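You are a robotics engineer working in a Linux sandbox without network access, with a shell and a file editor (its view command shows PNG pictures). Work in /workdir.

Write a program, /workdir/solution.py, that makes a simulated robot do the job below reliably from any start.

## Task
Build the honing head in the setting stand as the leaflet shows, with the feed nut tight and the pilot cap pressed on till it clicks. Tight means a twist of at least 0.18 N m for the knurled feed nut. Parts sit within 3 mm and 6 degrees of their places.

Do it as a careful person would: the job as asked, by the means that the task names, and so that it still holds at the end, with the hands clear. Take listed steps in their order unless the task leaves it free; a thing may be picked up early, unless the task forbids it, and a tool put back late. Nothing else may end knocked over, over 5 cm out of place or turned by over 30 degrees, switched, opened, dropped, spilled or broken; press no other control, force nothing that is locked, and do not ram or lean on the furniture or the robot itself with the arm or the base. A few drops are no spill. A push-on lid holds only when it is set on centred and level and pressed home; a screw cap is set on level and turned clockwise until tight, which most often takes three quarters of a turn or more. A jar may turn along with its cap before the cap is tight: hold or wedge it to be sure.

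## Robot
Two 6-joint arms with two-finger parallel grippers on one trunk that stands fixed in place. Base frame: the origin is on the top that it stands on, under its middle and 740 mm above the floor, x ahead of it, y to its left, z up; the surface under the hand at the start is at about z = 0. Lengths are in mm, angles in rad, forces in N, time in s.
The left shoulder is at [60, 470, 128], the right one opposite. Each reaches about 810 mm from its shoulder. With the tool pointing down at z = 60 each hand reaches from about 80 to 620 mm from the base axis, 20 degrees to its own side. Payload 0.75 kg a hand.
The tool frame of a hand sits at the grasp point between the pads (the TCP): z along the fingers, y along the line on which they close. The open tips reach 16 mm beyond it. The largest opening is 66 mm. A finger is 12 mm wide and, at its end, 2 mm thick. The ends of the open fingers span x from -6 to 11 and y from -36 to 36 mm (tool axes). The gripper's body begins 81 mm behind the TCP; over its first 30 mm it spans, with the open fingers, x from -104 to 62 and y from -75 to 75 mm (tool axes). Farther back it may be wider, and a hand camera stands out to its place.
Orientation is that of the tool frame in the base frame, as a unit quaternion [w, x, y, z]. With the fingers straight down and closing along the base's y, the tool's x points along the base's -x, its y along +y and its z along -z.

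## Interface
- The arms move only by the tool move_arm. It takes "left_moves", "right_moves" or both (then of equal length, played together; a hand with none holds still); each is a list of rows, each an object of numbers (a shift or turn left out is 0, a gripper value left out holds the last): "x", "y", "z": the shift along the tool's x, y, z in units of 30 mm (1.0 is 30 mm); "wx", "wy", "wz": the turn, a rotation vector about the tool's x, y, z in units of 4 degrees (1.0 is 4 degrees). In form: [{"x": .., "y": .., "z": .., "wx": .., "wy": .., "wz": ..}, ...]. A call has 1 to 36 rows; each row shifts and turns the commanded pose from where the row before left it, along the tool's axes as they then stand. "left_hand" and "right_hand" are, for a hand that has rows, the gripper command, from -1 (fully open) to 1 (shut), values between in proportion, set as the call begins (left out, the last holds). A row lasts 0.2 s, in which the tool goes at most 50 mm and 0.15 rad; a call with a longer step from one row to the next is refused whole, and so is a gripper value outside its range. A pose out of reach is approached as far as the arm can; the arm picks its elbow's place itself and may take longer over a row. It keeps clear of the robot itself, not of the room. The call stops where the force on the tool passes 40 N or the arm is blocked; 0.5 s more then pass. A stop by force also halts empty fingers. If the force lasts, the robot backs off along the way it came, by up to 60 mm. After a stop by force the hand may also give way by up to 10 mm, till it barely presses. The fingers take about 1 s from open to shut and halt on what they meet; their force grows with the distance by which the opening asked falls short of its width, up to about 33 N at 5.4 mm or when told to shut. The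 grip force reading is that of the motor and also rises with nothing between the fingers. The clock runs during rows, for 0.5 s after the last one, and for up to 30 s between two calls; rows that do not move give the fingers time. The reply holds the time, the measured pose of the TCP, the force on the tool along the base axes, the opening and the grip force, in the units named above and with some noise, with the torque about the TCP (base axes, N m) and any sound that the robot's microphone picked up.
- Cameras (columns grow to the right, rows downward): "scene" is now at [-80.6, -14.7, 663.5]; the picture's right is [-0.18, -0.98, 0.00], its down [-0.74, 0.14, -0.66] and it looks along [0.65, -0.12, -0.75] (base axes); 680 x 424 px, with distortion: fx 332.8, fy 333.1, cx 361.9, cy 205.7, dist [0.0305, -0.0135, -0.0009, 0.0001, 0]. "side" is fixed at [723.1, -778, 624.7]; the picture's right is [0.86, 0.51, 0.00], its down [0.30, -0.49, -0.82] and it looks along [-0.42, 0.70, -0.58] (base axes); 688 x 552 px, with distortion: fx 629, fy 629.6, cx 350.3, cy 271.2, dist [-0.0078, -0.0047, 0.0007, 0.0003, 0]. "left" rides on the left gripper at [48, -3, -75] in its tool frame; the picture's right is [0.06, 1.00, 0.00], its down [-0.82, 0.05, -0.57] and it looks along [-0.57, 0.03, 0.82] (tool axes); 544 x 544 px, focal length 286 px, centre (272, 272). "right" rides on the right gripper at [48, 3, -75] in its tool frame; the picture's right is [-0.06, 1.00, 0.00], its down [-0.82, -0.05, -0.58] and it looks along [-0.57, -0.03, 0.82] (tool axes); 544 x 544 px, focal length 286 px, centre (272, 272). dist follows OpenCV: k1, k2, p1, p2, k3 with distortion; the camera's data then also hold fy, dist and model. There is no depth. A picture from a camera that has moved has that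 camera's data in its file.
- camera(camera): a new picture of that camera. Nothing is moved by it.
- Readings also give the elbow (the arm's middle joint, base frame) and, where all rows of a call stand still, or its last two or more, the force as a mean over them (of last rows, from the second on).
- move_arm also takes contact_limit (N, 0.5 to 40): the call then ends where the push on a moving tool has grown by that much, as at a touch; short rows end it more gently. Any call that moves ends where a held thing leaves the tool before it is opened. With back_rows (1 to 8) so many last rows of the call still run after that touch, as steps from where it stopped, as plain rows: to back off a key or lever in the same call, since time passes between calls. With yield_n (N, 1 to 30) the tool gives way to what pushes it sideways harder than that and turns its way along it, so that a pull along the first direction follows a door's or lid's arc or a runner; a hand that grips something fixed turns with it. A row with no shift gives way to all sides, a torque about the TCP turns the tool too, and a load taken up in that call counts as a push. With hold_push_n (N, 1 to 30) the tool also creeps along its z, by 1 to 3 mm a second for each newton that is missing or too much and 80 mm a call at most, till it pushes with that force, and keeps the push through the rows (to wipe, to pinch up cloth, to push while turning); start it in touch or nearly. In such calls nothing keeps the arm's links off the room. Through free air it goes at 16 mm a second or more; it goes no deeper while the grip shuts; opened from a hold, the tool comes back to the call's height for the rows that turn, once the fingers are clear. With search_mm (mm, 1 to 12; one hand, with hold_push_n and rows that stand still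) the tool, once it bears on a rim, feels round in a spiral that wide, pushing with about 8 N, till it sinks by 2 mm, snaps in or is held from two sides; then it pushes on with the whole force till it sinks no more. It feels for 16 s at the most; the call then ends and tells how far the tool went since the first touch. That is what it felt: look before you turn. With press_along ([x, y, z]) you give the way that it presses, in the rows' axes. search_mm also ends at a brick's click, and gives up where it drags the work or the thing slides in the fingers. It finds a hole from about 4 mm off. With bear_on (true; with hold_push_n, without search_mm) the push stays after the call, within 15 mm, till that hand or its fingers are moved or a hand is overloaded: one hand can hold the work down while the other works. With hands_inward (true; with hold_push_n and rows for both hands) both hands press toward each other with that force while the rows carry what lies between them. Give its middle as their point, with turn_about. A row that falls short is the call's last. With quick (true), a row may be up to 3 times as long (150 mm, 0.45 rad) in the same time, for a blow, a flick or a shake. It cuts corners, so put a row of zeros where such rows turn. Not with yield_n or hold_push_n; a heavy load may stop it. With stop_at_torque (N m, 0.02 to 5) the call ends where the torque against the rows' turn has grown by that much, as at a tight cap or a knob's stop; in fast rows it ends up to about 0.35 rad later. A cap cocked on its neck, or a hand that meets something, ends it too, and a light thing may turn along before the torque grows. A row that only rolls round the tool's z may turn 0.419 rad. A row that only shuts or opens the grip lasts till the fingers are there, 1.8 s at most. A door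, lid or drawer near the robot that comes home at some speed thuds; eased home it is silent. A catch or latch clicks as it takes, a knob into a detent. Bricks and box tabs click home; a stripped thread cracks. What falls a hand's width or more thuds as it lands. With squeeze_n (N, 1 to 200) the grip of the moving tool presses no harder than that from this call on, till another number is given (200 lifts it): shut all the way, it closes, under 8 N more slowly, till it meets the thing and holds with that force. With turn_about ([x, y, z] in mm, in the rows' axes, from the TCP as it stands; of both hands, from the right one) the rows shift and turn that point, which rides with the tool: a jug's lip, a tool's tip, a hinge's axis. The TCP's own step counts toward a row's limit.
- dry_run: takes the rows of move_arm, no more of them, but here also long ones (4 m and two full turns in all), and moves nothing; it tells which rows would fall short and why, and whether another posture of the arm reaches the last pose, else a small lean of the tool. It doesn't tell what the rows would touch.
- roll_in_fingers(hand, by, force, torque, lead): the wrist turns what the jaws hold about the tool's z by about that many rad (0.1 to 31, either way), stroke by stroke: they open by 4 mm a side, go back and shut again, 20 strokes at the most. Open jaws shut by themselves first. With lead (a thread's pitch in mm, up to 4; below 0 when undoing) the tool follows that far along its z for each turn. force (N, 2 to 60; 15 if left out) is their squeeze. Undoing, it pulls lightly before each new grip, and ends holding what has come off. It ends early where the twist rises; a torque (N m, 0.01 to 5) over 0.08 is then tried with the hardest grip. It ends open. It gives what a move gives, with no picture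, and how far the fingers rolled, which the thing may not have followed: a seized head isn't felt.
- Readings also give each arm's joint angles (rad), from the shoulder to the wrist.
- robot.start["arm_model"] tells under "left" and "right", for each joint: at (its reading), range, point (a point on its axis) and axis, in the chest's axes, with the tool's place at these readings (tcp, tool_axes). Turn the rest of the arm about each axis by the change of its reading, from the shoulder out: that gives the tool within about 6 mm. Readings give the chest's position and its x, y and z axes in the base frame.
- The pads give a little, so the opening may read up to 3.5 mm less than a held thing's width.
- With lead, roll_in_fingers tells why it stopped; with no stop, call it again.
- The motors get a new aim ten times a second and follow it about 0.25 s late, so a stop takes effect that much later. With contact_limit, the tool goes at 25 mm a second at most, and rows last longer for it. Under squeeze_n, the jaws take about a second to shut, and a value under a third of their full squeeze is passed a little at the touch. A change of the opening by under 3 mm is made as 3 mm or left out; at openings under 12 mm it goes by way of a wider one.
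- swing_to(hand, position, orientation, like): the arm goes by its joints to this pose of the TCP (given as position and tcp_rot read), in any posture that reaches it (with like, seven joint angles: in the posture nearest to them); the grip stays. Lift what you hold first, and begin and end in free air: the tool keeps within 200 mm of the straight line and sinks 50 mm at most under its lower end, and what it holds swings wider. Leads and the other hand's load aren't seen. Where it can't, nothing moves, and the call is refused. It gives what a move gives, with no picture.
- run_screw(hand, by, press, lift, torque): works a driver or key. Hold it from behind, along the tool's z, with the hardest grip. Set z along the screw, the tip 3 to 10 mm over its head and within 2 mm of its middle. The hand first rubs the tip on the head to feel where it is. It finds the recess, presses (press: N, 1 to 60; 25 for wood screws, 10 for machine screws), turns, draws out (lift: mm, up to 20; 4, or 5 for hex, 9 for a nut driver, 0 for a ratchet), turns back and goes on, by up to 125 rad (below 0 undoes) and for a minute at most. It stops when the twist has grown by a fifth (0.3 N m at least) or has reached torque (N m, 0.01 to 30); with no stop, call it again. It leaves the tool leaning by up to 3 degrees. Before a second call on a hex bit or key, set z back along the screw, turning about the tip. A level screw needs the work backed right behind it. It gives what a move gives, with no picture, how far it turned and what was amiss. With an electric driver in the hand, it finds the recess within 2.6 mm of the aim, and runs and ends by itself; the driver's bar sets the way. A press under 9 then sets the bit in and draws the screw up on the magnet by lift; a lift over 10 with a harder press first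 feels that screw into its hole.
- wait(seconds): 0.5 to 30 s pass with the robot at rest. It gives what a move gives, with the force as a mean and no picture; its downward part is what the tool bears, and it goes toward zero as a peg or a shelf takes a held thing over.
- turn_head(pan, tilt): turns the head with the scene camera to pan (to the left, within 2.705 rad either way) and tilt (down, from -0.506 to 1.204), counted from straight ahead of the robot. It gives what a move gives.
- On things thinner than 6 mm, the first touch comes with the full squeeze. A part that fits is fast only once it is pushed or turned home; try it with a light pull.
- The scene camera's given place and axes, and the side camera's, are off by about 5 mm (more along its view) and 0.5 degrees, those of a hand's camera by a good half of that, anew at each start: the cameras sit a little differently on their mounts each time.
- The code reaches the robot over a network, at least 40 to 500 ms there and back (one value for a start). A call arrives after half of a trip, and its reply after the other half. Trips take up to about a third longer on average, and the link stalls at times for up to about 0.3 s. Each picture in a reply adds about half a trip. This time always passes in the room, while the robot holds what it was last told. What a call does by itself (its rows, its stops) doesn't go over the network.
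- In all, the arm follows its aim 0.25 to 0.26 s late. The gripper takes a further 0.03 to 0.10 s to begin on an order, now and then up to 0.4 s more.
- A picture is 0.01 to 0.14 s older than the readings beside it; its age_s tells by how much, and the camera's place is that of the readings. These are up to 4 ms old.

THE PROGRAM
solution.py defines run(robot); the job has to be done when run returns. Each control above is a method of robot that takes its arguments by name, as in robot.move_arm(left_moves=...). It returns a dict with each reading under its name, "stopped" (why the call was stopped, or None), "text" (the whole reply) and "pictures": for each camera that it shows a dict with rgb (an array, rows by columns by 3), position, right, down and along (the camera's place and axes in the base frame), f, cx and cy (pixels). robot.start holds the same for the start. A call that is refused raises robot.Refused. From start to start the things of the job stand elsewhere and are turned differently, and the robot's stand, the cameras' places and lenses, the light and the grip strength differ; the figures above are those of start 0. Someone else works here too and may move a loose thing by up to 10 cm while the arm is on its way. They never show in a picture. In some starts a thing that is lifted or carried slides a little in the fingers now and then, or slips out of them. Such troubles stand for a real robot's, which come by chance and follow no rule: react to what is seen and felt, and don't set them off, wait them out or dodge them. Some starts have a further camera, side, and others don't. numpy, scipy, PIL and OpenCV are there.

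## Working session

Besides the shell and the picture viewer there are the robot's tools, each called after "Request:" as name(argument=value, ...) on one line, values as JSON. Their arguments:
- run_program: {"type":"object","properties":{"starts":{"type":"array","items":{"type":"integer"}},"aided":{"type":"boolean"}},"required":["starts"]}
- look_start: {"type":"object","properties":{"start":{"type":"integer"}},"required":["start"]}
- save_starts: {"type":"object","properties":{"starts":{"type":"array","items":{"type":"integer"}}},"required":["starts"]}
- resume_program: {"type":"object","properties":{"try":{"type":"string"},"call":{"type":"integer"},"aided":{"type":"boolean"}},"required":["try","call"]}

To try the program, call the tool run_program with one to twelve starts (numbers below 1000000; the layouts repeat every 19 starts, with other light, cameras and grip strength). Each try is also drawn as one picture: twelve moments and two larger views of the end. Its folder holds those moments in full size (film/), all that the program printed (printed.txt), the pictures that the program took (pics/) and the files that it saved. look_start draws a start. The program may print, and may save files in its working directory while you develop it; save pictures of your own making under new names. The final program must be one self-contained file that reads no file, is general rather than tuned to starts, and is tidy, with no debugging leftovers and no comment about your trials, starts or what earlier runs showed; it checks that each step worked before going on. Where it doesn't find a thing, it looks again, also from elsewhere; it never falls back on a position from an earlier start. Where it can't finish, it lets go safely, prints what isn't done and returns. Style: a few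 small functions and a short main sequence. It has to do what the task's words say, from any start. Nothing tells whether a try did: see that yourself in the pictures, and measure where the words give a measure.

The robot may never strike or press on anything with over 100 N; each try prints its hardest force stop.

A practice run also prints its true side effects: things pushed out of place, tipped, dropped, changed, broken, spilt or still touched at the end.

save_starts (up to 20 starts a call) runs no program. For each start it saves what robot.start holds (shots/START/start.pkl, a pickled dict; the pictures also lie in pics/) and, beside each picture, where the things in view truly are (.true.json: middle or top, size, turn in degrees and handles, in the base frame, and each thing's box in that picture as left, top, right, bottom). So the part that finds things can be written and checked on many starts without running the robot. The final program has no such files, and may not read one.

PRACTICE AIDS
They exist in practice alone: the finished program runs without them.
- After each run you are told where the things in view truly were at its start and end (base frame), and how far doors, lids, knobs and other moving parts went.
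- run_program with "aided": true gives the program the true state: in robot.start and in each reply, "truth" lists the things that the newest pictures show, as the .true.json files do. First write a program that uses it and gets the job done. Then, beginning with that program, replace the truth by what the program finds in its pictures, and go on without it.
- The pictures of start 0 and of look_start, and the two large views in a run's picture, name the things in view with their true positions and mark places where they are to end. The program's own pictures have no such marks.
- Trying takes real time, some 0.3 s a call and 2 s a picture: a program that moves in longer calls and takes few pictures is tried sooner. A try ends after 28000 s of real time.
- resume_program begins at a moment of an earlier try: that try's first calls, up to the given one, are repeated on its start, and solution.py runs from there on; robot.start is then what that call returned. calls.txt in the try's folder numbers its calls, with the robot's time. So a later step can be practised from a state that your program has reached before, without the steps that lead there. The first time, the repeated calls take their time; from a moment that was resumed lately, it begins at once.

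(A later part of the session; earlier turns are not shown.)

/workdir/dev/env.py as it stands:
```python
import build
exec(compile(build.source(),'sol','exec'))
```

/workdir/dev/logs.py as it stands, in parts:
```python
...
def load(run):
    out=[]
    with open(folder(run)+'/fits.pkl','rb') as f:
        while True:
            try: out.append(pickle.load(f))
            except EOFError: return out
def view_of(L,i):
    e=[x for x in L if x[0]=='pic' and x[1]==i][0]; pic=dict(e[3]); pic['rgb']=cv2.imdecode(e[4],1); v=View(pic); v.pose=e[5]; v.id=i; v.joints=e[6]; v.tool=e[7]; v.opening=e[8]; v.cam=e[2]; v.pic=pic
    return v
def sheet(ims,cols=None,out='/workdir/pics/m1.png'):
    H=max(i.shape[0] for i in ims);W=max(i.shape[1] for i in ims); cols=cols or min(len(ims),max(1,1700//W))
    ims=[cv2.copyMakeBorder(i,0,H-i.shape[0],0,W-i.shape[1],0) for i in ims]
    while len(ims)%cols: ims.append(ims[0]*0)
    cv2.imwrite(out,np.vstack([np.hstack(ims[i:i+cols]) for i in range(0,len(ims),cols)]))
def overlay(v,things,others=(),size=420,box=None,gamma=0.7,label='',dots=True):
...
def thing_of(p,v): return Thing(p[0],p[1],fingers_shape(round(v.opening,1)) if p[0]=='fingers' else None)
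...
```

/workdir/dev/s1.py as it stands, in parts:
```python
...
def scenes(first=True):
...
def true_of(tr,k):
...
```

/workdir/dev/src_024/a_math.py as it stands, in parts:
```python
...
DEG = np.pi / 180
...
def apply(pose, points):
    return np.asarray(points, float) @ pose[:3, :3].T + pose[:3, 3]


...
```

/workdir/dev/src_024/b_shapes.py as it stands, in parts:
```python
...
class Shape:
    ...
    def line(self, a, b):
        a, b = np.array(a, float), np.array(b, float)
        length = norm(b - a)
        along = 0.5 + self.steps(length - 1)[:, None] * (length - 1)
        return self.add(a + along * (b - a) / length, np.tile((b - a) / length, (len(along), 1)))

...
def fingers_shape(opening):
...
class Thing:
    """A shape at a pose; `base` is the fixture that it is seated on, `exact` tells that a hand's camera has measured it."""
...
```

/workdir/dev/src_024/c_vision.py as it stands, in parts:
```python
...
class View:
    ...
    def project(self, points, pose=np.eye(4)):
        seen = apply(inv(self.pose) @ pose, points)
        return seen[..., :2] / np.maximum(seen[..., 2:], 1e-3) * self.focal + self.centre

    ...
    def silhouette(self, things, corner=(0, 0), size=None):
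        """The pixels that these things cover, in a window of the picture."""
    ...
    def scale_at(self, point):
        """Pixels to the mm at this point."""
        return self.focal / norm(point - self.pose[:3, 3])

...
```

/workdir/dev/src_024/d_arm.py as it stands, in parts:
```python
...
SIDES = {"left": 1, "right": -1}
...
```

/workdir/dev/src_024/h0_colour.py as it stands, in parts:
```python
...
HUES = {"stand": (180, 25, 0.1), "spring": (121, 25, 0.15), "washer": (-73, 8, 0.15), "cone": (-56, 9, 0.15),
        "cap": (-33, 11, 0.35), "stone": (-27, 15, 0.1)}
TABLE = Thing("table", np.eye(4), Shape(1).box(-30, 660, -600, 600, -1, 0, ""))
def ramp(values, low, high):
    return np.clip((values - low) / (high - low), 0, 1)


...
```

```bash
cd /workdir; f(){ grep -v "   fit\|glide\|travel\|lower\|sight\|grip\|TRUTH\|stance\|^spotted\|^mount\|== trouble" runs/024_start$1/log.txt | cut -c1-150 | head -$2; }; for s in 116 117 118; do echo "--- $s"; f $s 22; done; cat dev/logs.py
```

```text
--- 116
== finding the things | call 25 t 44.40 cpu 5.94 MB 187
measured body 0.94 [126.27 299.76  77.93] [-0.  0.  1.] None
measured stone 0.69 [191.11 214.09  37.  ] [ 0.01 -0.01  1.  ] rack
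measured stone 0.60 [190.94 264.31  36.95] [ 0.01 -0.    1.  ] rack
grasp body left 0.12 [ 0. -0. -1.] 42 to stand
   confirm 0.63 0.81
== body picked | call 42 t 88.90 cpu 27.35 MB 190
measured body 0.68 [222.44 -50.3   93.83] [ 0. -0.  1.] stand
== setting in the body | call 61 t 109.00 cpu 29.00 MB 190
measured stone 0.73 [191.68 114.47  37.02] [-0.  0.  1.] rack
measured stone 0.69 [191.28 164.73  37.  ] [ 0.02 -0.01  1.  ] rack
grasp stone right 1.43 [-0.01  0.62 -0.78] 11.80 to body
   confirm 0.53 0.11
   SLIPPED
== stone picked | call 76 t 157.90 cpu 55.61 MB 191
== BLOCKED | call 85 t 169.70 cpu 56.67 MB 191
== BLOCKED | call 98 t 180.20 cpu 57.68 MB 191
   SLIPPED
== BLOCKED | call 113 t 192.10 cpu 58.69 MB 191
== BLOCKED | call 123 t 199.80 cpu 59.58 MB 191
== BLOCKED | call 137 t 211.20 cpu 60.53 MB 191
== BLOCKED | call 147 t 219.70 cpu 61.56 MB 191
--- 117
== finding the things | call 25 t 37.50 cpu 6.79 MB 187
measured body 0.81 [318.12  72.87  77.96] [-0. -0.  1.] None
measured stone 0.50 [240.87  31.41  57.  ] [-0.  0.  1.] None
measured stone 0.71 [243.17  59.33  36.91] [-0.01 -0.    1.  ] rack
measured stone 0.71 [243.74 109.44  36.91] [-0.01 -0.    1.  ] rack
measured stone 0.62 [244.36 156.83  42.87] [-0.05 -0.95  0.32] None
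measured cup 0.45 [311.69 -61.15   7.99] [-0.  0.  1.] None
grasp body right 0.69 [ 0.05  0.2  -0.98] 42 to stand
   confirm 0.71 0.78
== body picked | call 43 t 96.50 cpu 39.45 MB 192
   >> 44 move_arm stopped in row 4 (right hand): the force on the tool passed its limit at 40 N (the readings are from after the stop); the commanded 
== TROUBLE stopped in row 4 (right hand): the force on the tool passed its limit at 40 N (the readings are from after the stop); the commanded pose is
== TROUBLE there is no place to set it down | call 46 t 100.40 cpu 39.61 MB 192
== TROUBLE there is no place to set it down | call 47 t 101.50 cpu 39.72 MB 192
== TROUBLE there is no place to set it down | call 48 t 102.70 cpu 39.84 MB 192
== TROUBLE there is no place to set it down | call 49 t 103.80 cpu 39.96 MB 192
== TROUBLE there is no place to set it down | call 50 t 104.90 cpu 40.08 MB 192
== TROUBLE there is no place to set it down | call 51 t 106.00 cpu 40.20 MB 192
== TROUBLE there is no place to set it down | call 52 t 107.20 cpu 40.32 MB 192
== TROUBLE there is no place to set it down | call 53 t 108.30 cpu 40.43 MB 192
== TROUBLE there is no place to set it down | call 54 t 109.40 cpu 40.55 MB 192
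== TROUBLE there is no place to set it down | call 55 t 110.60 cpu 40.66 MB 192
--- 118
== finding the things | call 25 t 49.30 cpu 6.19 MB 187
measured body 0.86 [ 93.91 -12.97  77.96] [-0.  0.  1.] None
measured spring 0.85 [159.47 -78.78   9.  ] [-0. -0.  1.] None
grasp body left 0.17 [ 0. -0. -1.] 42 to stand
   confirm 0.58 0.65
== body picked | call 45 t 94.70 cpu 11.51 MB 189
measured body 0.69 [218.1  -49.24  93.89] [-0. -0.  1.] stand
== setting in the body | call 64 t 117.90 cpu 13.57 MB 189
measured stone 0.61 [188.37 115.23  37.1 ] [-0.01  0.    1.  ] rack
measured stone 0.67 [188.04 165.49  37.09] [ 0.02 -0.01  1.  ] rack
measured stone 0.71 [188.01 215.27  37.07] [ 0.01 -0.    1.  ] rack
measured stone 0.81 [188.17 265.31  36.94] [-0.01 -0.    1.  ] rack
grasp stone left 1.64 [ 0.6  0.  -0.8] 11.80 to body
   confirm 0.76 0.44
== stone picked | call 82 t 175.90 cpu 47.73 MB 192
== again | call 104 t 204.90 cpu 49.58 MB 192
   >> 259 move_arm stopped in row 6 (left hand): the force on the tool passed its limit at 40 N (the readings are from after the stop); the commanded 
== TROUBLE stopped in row 6 (left hand): the force on the tool passed its limit at 40 N (the readings are from after the stop); the commanded pose is 
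   >> 265 move_arm stopped in row 17 (left hand): the force on the tool passed its limit at 54 N (the readings are from after the stop); the commanded
== TROUBLE stopped in row 17 (left hand): the force on the tool passed its limit at 54 N (the readings are from after the stop); the commanded pose is
   >> 273 move_arm stopped in row 6 (left hand): the force on the tool passed its limit at 42 N (the readings are from after the stop); the commanded 
== TROUBLE stopped in row 6 (left hand): the force on the tool passed its limit at 42 N (the readings are from after the stop); the commanded pose is 
from env import *
import glob,sys
def folder(run):
    a,b=run.split('_'); return f'/workdir/runs/{int(a):03d}_start{b}'
def load(run):
    out=[]
    with open(folder(run)+'/fits.pkl','rb') as f:
        while True:
            try: out.append(pickle.load(f))
            except EOFError: return out
def view_of(L,i):
    e=[x for x in L if x[0]=='pic' and x[1]==i][0]; pic=dict(e[3]); pic['rgb']=cv2.imdecode(e[4],1); v=View(pic); v.pose=e[5]; v.id=i; v.joints=e[6]; v.tool=e[7]; v.opening=e[8]; v.cam=e[2]; v.pic=pic
    return v
def sheet(ims,cols=None,out='/workdir/pics/m1.png'):
    H=max(i.shape[0] for i in ims);W=max(i.shape[1] for i in ims); cols=cols or min(len(ims),max(1,1700//W))
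    ims=[cv2.copyMakeBorder(i,0,H-i.shape[0],0,W-i.shape[1],0) for i in ims]
    while len(ims)%cols: ims.append(ims[0]*0)
    cv2.imwrite(out,np.vstack([np.hstack(ims[i:i+cols]) for i in range(0,len(ims),cols)]))
def overlay(v,things,others=(),size=420,box=None,gamma=0.7,label='',dots=True):
    us=[v.project(v.visible(t,[o for o in list(things)+list(others) if o is not t])[0],t.pose) for t in things]
    if box is None:
        u=np.vstack([v.project(t.shape.corners,t.pose) for t in things]) if things else np.array([[0,0],v.size])
        lo=np.clip(u.min(0)-12,0,v.size-20).astype(int); hi=np.clip(u.max(0)+12,lo+20,v.size).astype(int)
    else: lo,hi=np.array(box[:2]),np.array(box[2:])
    sc=size/(hi-lo).max()
    im=(255*(np.clip(v.image[lo[1]:hi[1],lo[0]:hi[0],::-1],0,255)/255)**gamma).astype(np.uint8)
    im=cv2.resize(im,None,fx=sc,fy=sc,interpolation=cv2.INTER_CUBIC if sc>1 else cv2.INTER_AREA)
    for uu,col in zip(us*dots,[(0,255,0),(0,0,255),(255,0,255),(255,255,0)]*9):
        for p in (uu-lo+0.5)*sc-0.5: cv2.circle(im,(int(p[0]*16),int(p[1]*16)),10,col,-1,cv2.LINE_AA,4)
    cv2.putText(im,label,(3,14),0,0.5,(0,255,255),1,cv2.LINE_AA); return im
def thing_of(p,v): return Thing(p[0],p[1],fingers_shape(round(v.opening,1)) if p[0]=='fingers' else None)
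if __name__=='__main__':
    # logs.py RUN size item... ; item = 12 (whole picture), 12:stone (fit crop), 12:stone- (no dots), 12@x0,y0,x1,y1
    L=load(sys.argv[1]); size=int(sys.argv[2]); ims=[]
    for a in sys.argv[3:]:
        box=None
        if '@' in a: a,box=a.split('@'); box=list(map(int,box.split(',')))
        dots=not a.endswith('-'); a=a.rstrip('-'); i,_,kind=a.partition(':'); v=view_of(L,int(i))
        F=[x for x in L if x[0]=='fit' and x[1]==int(i) and x[2][0]==kind]
        if F:
            f=F[-1]; v.pose=f[10]
            if v.tool is not None and kind!='fingers': v.blockers=[Thing('fingers',v.tool,fingers_shape(round(v.opening,1)))]
            ims.append(overlay(v,[thing_of((kind,f[6]),v)],[thing_of(o,v) for o in f[4]],size,box,label='%s %.2f'%(a,f[8]),dots=dots))
        else: ims.append(overlay(v,[],size=size,box=box,label=a,gamma=0.8))
    sheet(ims)
```

```bash
cd /workdir; grep -n -A8 "body picked" runs/024_start117/log.txt | cut -c1-200; grep -B3 -A1 ">> 259\|>> 265\|>> 273" runs/024_start118/log.txt | grep -v "   fit" | cut -c1-130;  grep -B3 ">> .*stopped" runs/024_start131/log.txt runs/024_start122/log.txt -h | grep -v "   fit\|^--\|==" | cut -c1-110 | head -24; cd dev; cat > u7.py <<'E'
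from logs import *
L=load(sys.argv[1])
for n in map(int,sys.argv[2:]):
  for x in L:
    if x[0]=='call' and x[1] in (n-1,n):
        r=x[4]; side=[s for s in SIDES if s+'_moves' in x[3]]
        for s in side or ['left']: print(x[1],x[2],s,len(x[3].get(s+'_moves',[])),r[s+'_position'],np.array(r[s+'_joint angles']),r[s+'_ft_force'],r[s+'_elbow'])
E
python3 u7.py 24_117 44; python3 u7.py 24_118 259 265 273
```

```text
353:== body picked | call 43 t 96.50 cpu 39.45 MB 192
354-   TRUTH body [([315.0, 78.0, 119.0], -14.0, 1)]
355-   travel right 9 0 [ 0.9  -0.02  1.85  0.23  1.12 -0.67]
356-   >> 44 move_arm stopped in row 4 (right hand): the force on the tool passed its limit at 40 N (the readings are from after the stop); the commanded pose is now the measured one
357-== TROUBLE stopped in row 4 (right hand): the force on the tool passed its limit at 40 N (the readings are from after the stop); the commanded pose is now the measured one | call 44 t 98.30 cpu 39
358-== trouble | call 44 t 98.30 cpu 39.49 MB 192
359-   grip 0 41.00 33.00
360-== TROUBLE there is no place to set it down | call 46 t 100.40 cpu 39.61 MB 192
361-== trouble | call 46 t 100.40 cpu 39.61 MB 192
   travel left 6 0 [ 0.44 -0.38  2.17 -0.22  0.96  0.53]
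   travel left 12 0 [ 0.29  0.48  1.5   0.83  0.73 -1.27]
   travel left 6 0 [ 0.21  1.05  0.53  0.78  1.41 -1.42]
   >> 259 move_arm stopped in row 6 (left hand): the force on the tool passed its limit at 40 N (the readings are from after the s
== TROUBLE stopped in row 6 (left hand): the force on the tool passed its limit at 40 N (the readings are from after the stop); th
--
   travel left 17 0 [ 0.21  1.05  0.53  0.78  1.41 -1.42]
   >> 265 move_arm stopped in row 17 (left hand): the force on the tool passed its limit at 54 N (the readings are from after the 
== TROUBLE stopped in row 17 (left hand): the force on the tool passed its limit at 54 N (the readings are from after the stop); t
--
   travel left 16 0 [ 0.29  0.48  1.5   0.83  0.73 -1.27]
   travel left 6 0 [ 0.21  1.05  0.53  0.78  1.41 -1.42]
   >> 273 move_arm stopped in row 6 (left hand): the force on the tool passed its limit at 42 N (the readings are from after the s
== TROUBLE stopped in row 6 (left hand): the force on the tool passed its limit at 42 N (the readings are from after the stop); th
   travel left 13 0 [ 0.46  0.6   0.94  0.24  1.21 -0.63]
   travel left 7 0 [ 0.25  0.85  0.83  0.77  1.29 -1.48]
   >> 249 move_arm stopped in row 5 (left hand): the force on the tool passed its limit at 47 N (the readings 
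   travel left 13 0 [ 0.46  0.6   0.94  0.24  1.21 -0.63]
   travel left 7 0 [ 0.25  0.85  0.83  0.77  1.29 -1.48]
   >> 258 move_arm stopped in row 4 (left hand): the force on the tool passed its limit at 40 N (the readings 
   travel left 13 0 [ 0.46  0.6   0.94  0.24  1.21 -0.63]
   travel left 7 0 [ 0.2   0.81  0.82  0.77  1.36 -1.47]
   >> 267 move_arm stopped in row 5 (left hand): the force on the tool passed its limit at 51 N (the readings 
   travel left 14 0 [ 0.42  0.66  0.93  0.26  1.17 -0.68]
   travel left 7 0 [ 0.17  0.92  0.71  0.77  1.39 -1.49]
   >> 283 move_arm stopped in row 3 (left hand): the force on the tool passed its limit at 47 N (the readings 
   travel left 13 0 [ 0.58  0.45  1.13 -0.03  1.09  0.05]
   travel left 12 0 [ 0.17  0.92  0.71  0.77  1.39 -1.49]
   >> 291 move_arm stopped in row 7 (left hand): the force on the tool passed its limit at 40 N (the readings 
   travel left 14 0 [ 0.42  0.66  0.93  0.26  1.17 -0.68]
   travel left 7 0 [ 0.17  0.92  0.71  0.77  1.39 -1.49]
   >> 298 move_arm stopped in row 3 (left hand): the force on the tool passed its limit at 58 N (the readings 
   travel left 15 0 [ 0.44  0.73  0.92  0.26  1.11 -0.68]
   >> 303 move_arm stopped in row 15 (left hand): the force on the tool passed its limit at 42 N (the readings
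   travel left 14 0 [ 0.42  0.66  0.93  0.26  1.17 -0.68]
   travel left 7 0 [ 0.17  0.92  0.71  0.77  1.39 -1.49]
   >> 310 move_arm stopped in row 3 (left hand): the force on the tool passed its limit at 55 N (the readings 
   stance stone free 0.08 -0.10 [ 0.12  0.32 -0.   -0.  ] [ 179.69 -101.16   52.71] [0.01 0.89 0.45] 75
44 move_arm right 9 [315.6, 40.3, 93.1] [ 1.05  0.76  0.    0.86  0.15  1.42 -0.29] [1.6, 2.8, -8.3] [182.9, -252.9, 305.0]
259 move_arm left 6 [628.6, 198.6, 91.8] [ 0.23  0.9   0.    0.79  0.79  1.25 -1.38] [4.4, -0.1, 4.0] [325.1, 408.1, 268.0]
265 move_arm left 17 [621.2, 224.2, 114.5] [ 0.2   0.93  0.    0.63  0.71  1.47 -1.31] [5.9, -0.3, 5.5] [330.0, 415.0, 260.0]
273 move_arm left 6 [628.3, 199.0, 91.7] [ 0.23  0.9   0.    0.79  0.78  1.26 -1.38] [2.5, 0.0, 2.4] [325.1, 408.0, 268.1]
```

View /workdir/runs/024_start118/film.png

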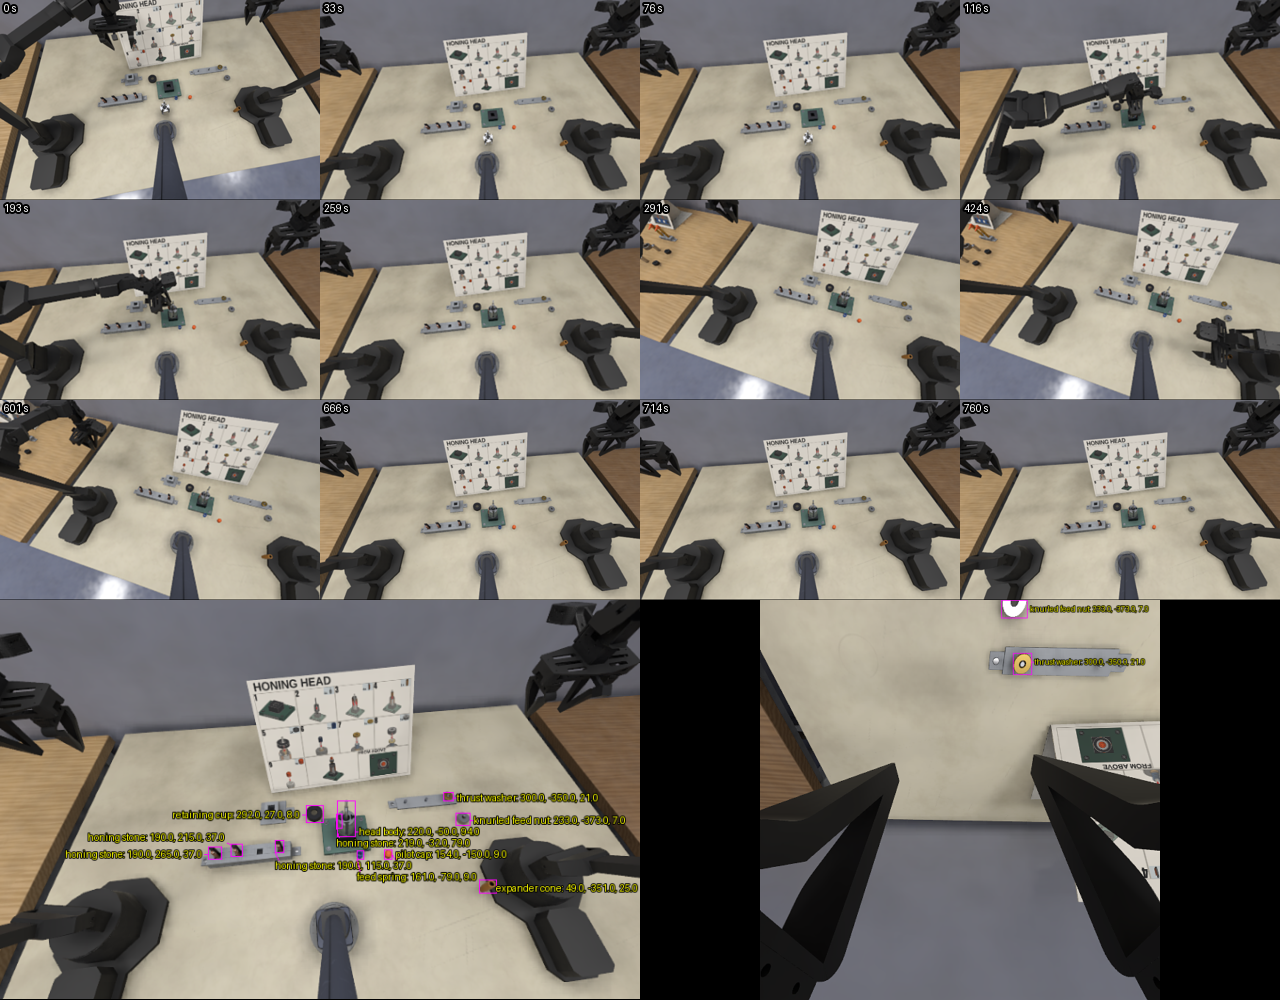

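```bash
cd /workdir; sed -n 335,356p runs/024_start117/log.txt | cut -c1-150; cd dev; cat > u7.py <<'E'
from logs import *
L=load(sys.argv[1]); a,b=map(int,sys.argv[2:4]); side=sys.argv[4]
for x in L:
    if x[0]=='call' and a<=x[1]<=b:
        r=x[4]; print(x[1],x[2],len(x[3].get(side+'_moves',[])),r[side+'_position'],np.array(r[side+'_joint angles']),r[side+'_ft_force'],r[side+'_opening'],r['time'])
E
python3 u7.py 24_117 38 46 right; python3 - <<'E'
from logs import *
L=load('24_117')
for x in L:
    if x[0]=='call' and x[1]==44: print(np.array([list(r.values()) for r in x[3]['right_moves']])); print(x[4]['text'][-700:])
E
```

```text
measured cup 0.45 [311.69 -61.15   7.99] [-0.  0.  1.] None
   TRUTH cup [([309.0, -52.0, 8.0], 174.0, 0)]
grasp body right 0.69 [ 0.05  0.2  -0.98] 42 to stand
   grip 56 56.00 0.00
   travel right 4 0 [ 1.09  0.78  0.71  0.14  1.42 -0.19]
   fit #15 rack 0.72 134 [-0.25 -0.74 -0.02] [ 0.   -0.22  0.07]
   sight rack 0.54
   fit #15 holder 0.57 222 [-0.33 -0.04 -0.14] [0.18 0.09 0.2 ]
   sight holder 0.41
   fit #15 body 0.71 509 [ 0.74 -0.95 -0.54] [ 0.15 -0.04 -0.17]
   confirm 0.71 0.78
   TRUTH body [([315.0, 79.0, 78.0], -14.0, 0)]
   glide [-0.71  0.39  0.15] [-0.3, 1.1, 1.5]
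   glide [0.23 0.97 0.3 ] [0.0, 0.5, 1.9]
   glide [ 0.56 -0.32 -1.04] [-2.3, -5.2, 4.8]
   grip 0 41.00 32.60
   fit #16 body 0.75 463 [-0.    0.2  -0.01] [ 0.23 -0.11  0.03]
   fit #16 body 0.75 463 [-0.    0.21 -0.  ] [ 0.24 -0.11  0.04]
== body picked | call 43 t 96.50 cpu 39.45 MB 192
   TRUTH body [([315.0, 78.0, 119.0], -14.0, 1)]
   travel right 9 0 [ 0.9  -0.02  1.85  0.23  1.12 -0.67]
   >> 44 move_arm stopped in row 4 (right hand): the force on the tool passed its limit at 40 N (the readings are from after the stop); the commanded 
38 move_arm 2 [312.1, 78.8, 101.1] [ 1.1   0.8   0.    0.78  0.14  1.32 -0.19] [0.0, 0.5, 1.9] 56.0 91.4
39 move_arm 2 [313.3, 80.2, 87.0] [ 1.1   0.81  0.    0.8   0.14  1.3  -0.19] [-2.3, -5.2, 4.8] 56.0 92.4
40 move_arm 2 [312.5, 80.1, 87.0] [ 1.1   0.81  0.    0.8   0.14  1.3  -0.19] [-0.8, -1.7, 4.0] 41.0 94.1
41 move_arm 2 [312.3, 78.1, 95.6] [ 1.1   0.81  0.    0.77  0.13  1.34 -0.19] [-3.4, -6.7, -8.7] 41.0 95.3
42 move_arm 3 [312.0, 78.4, 128.5] [ 1.1   0.85  0.    0.59  0.13  1.49 -0.19] [-6.9, -14.7, -8.0] 41.0 96.5
44 move_arm 9 [315.6, 40.3, 93.1] [ 1.05  0.76  0.    0.86  0.15  1.42 -0.29] [1.6, 2.8, -8.3] 41.0 98.3
45 move_arm 2 [315.1, 47.2, 91.6] [ 1.06  0.78  0.    0.82  0.15  1.43 -0.28] [-5.6, -11.7, -6.5] 41.0 99.4
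46 move_arm 2 [315.0, 48.4, 115.6] [ 1.06  0.78  0.    0.76  0.15  1.49 -0.27] [1.1, 1.6, -9.6] 41.0 100.4
[[ 0.47 -0.37 -1.02 -0.03 -0.3  -0.39]
 [ 0.65 -0.18 -0.49 -0.07  0.03 -0.4 ]
 [ 0.77 -0.1  -0.43 -0.07  0.02 -0.38]
 [ 0.89 -0.01 -0.36 -0.06  0.02 -0.36]
 [ 0.98  0.08 -0.29 -0.05  0.01 -0.35]
 [ 1.06  0.18 -0.2  -0.04  0.01 -0.33]
 [ 1.13  0.28 -0.11 -0.03  0.01 -0.32]
 [ 1.18  0.37 -0.02 -0.02  0.01 -0.31]
 [ 0.    0.    0.    0.    0.    0.  ]]
.8, 423.1]
right_position: [315.6, 40.3, 93.1]
right_tcp_rot: [0.021, -0.616, 0.783, 0.088]
right_ft_force: [1.6, 2.8, -8.3]
right_torque: [0.12, 0.05, 0.02]
right_opening: 41.0
right_grasp_force: 33.2
right_joint angles: [1.054, 0.757, 0.0, 0.864, 0.148, 1.415, -0.295]
right_elbow: [182.9, -252.9, 305.0]
right joints allow a turn about the tool's z of: [3.316, -2.793]
chest position: [-0.2, -0.2, 128.0]
chest axes: [[1.0, 0.0, 0.0], [0.0, 1.0, 0.0], [0.0, 0.0, 1.0]]
head pan, tilt: [-0.098, 0.97]
stops so far: 1, the hardest at 40 N
stopped in row 4 (right hand): the force on the tool passed its limit at 40 N (the readings are from after the stop); the commanded pose is now the measured one
```

View /workdir/runs/024_start117/film.png

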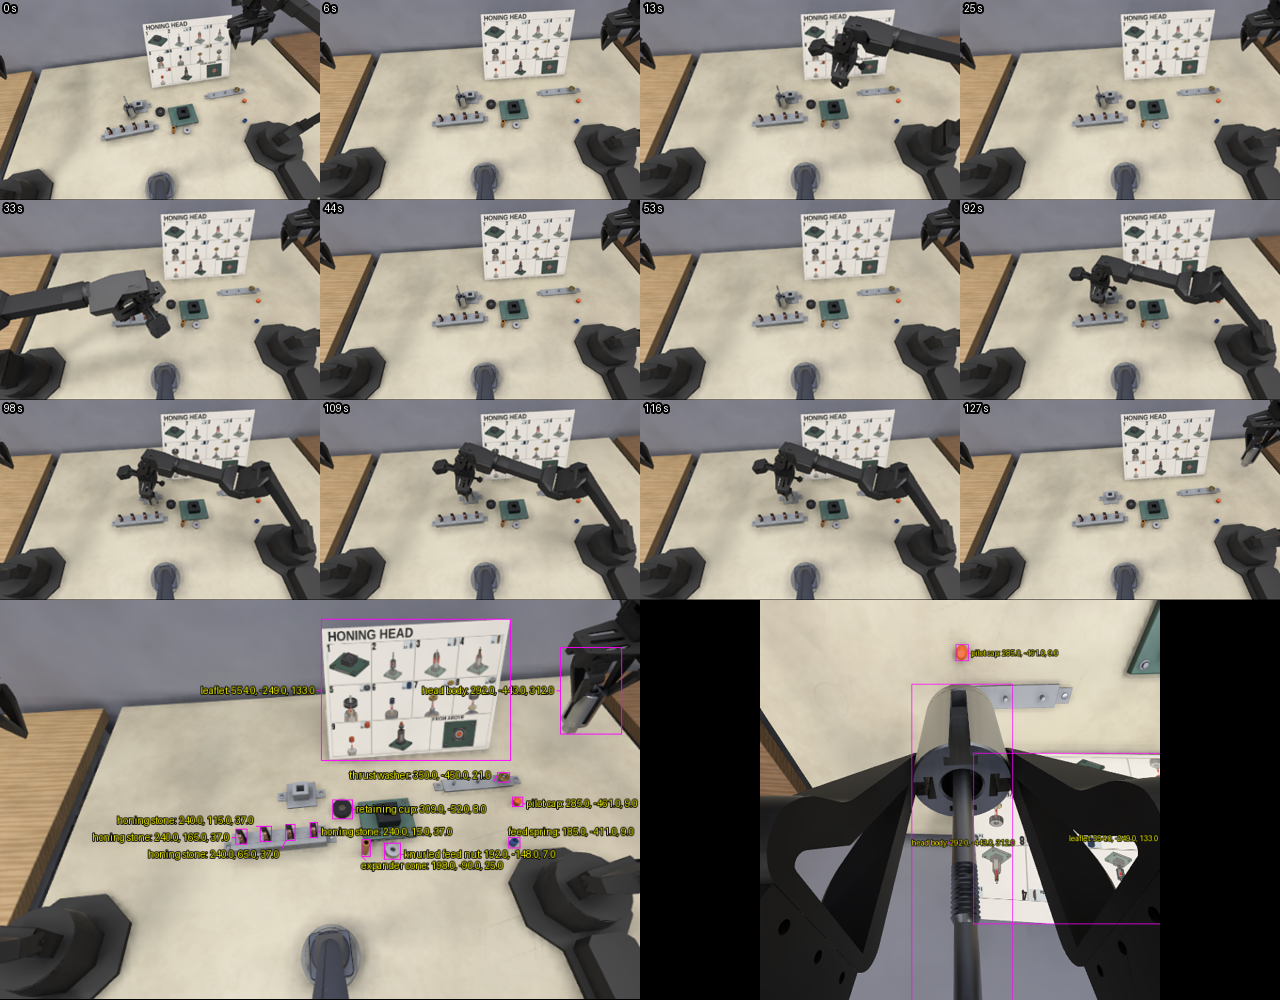

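```bash
cd /workdir/dev
cat > u8.py <<'E'
from s1 import *
ims=[]
for r,v,tr in scenes():
    if r not in ('21_0','22_4','22_17','22_11','23_22','22_16'): continue
    st=true_of(tr,'stand'); xs=np.arange(-500,600,2.); ys=np.arange(800,-700,-2.)
    X,Y=np.meshgrid(xs[::-1],ys,indexing='ij'); P=np.dstack([X+st[0],Y+st[1],0*X])
    px=v.project(P).astype(np.float32); im=cv2.remap(v.image,px,None,cv2.INTER_LINEAR).clip(0,255).astype(np.uint8)[...,::-1].copy()
    for x in (400,450,500,-400): cv2.line(im,(0,int((598-x)/2)),(750,int((598-x)/2)),(0,0,255),1)
    for y in (700,600,-500,-600): cv2.line(im,(int((800-y)/2),0),(int((800-y)/2),550),(255,0,0),1)
    cv2.putText(im,'%s stand %d %d'%(r,*st[:2]),(3,14),0,0.6,(0,255,255),1); ims.append(cv2.resize(im,None,fx=.7,fy=.7,interpolation=cv2.INTER_AREA))
sheet(ims,3)
E
export OMP_NUM_THREADS=1; python3 u8.py
```

```text
(no output)
```

View /workdir/pics/m1.png

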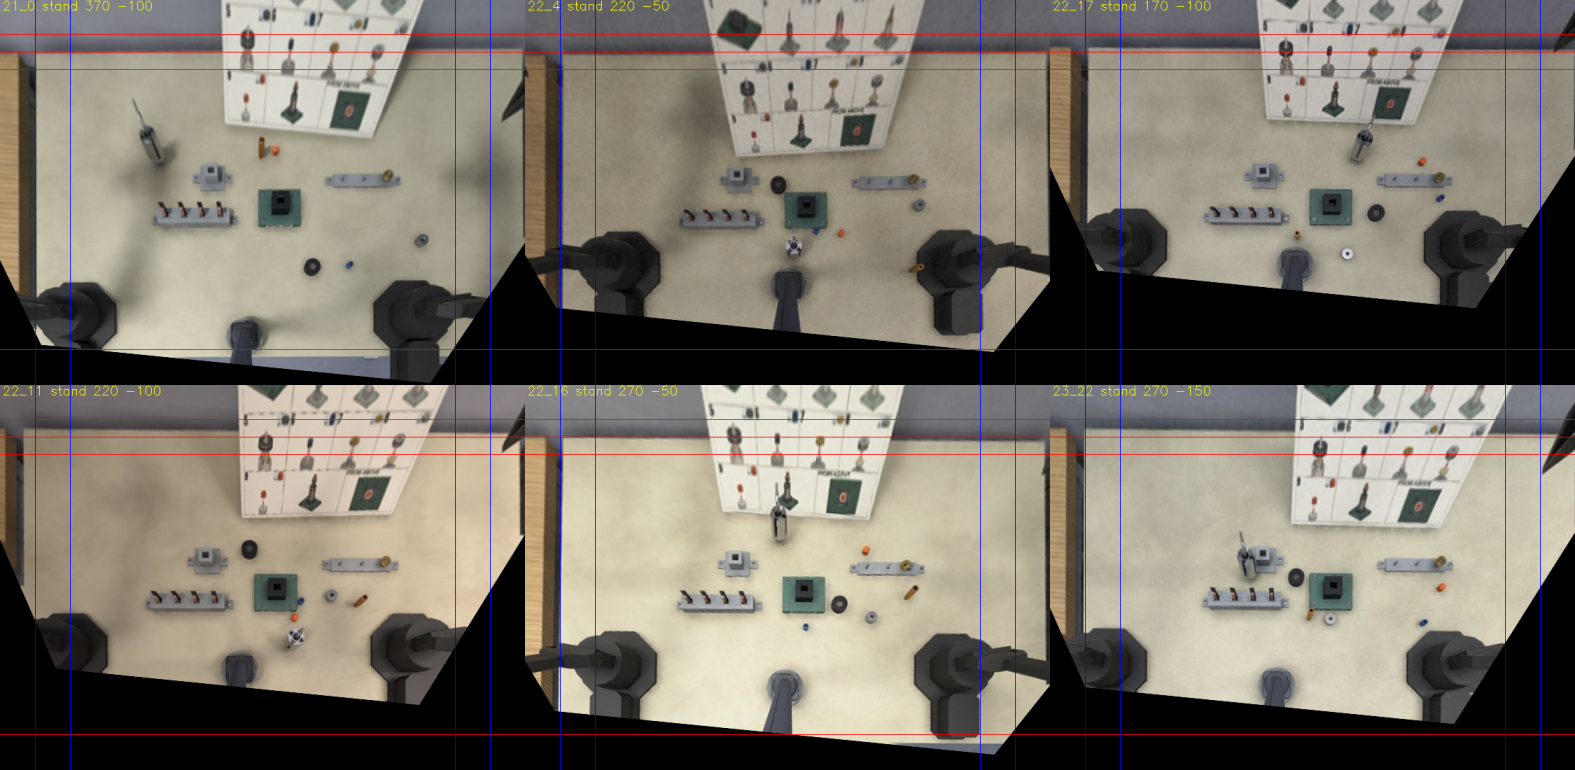

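```bash
cd /workdir/dev; cat > u9.py <<'E'
from logs import *
import re
ims=[]
for r in ['24_124','24_116','24_128','24_114','24_131']:
    L=load(r); F=[x for x in L if x[0]=='fit' and x[2][0]=='stone' and x[8]>0.45]
    got=[]
    for zone in (lambda p:abs(p[2,3]-6)<1.5, lambda p:abs(p[2,3]-48.5)<1.5):
        ids=[]
        for x in F:
            if zone(x[2][1]) and x[1] not in [i[0] for i in ids]: ids.append((x[1],x))
        got+=ids[:2]
    for i,x in got[:4]:
        v=view_of(L,i); v.pose=x[10]; v.blockers=[]; t=Thing('stone',x[6]); oth=[thing_of(o,v) for o in x[4]]
        c=v.project(apply(t.pose,(0,0,45))); h=max(25,int(32*v.scale_at(t.middle))); box=np.clip(np.r_[c-h,c+h],0,543).astype(int)
        a=overlay(v,[],size=190,box=box,label='%s %d'%(r[3:],i),gamma=0.75)
        logs=np.log(cv2.GaussianBlur(np.maximum(v.image,0),(0,0),0.6)+4); bare=v.silhouette([TABLE])*(1-v.silhouette(oth+[Thing('fingers',v.tool,fingers_shape(round(v.opening,1)))]))
        table=logs[::4,::4][bare[::4,::4]>0]; red,green,blue=cv2.split(logs-np.median(table[table[:,1]>=np.percentile(table[:,1],90)-0.5],0)); tint=red-green+0.03+1j*(blue-green-0.06)
        hue,width,least=HUES['stone']; e=np.exp(-0.5*(np.angle(tint*np.exp(-1j*hue*DEG))/(width*DEG))**2)*ramp(np.abs(tint),least,2*least)
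        v.image=np.dstack([255*e]*3).astype(np.float32); ims+=[a,overlay(v,[],size=190,box=box,gamma=1)]
sheet(ims,8)
E
export OMP_NUM_THREADS=1; python3 u9.py
```

```text
(no output)
```

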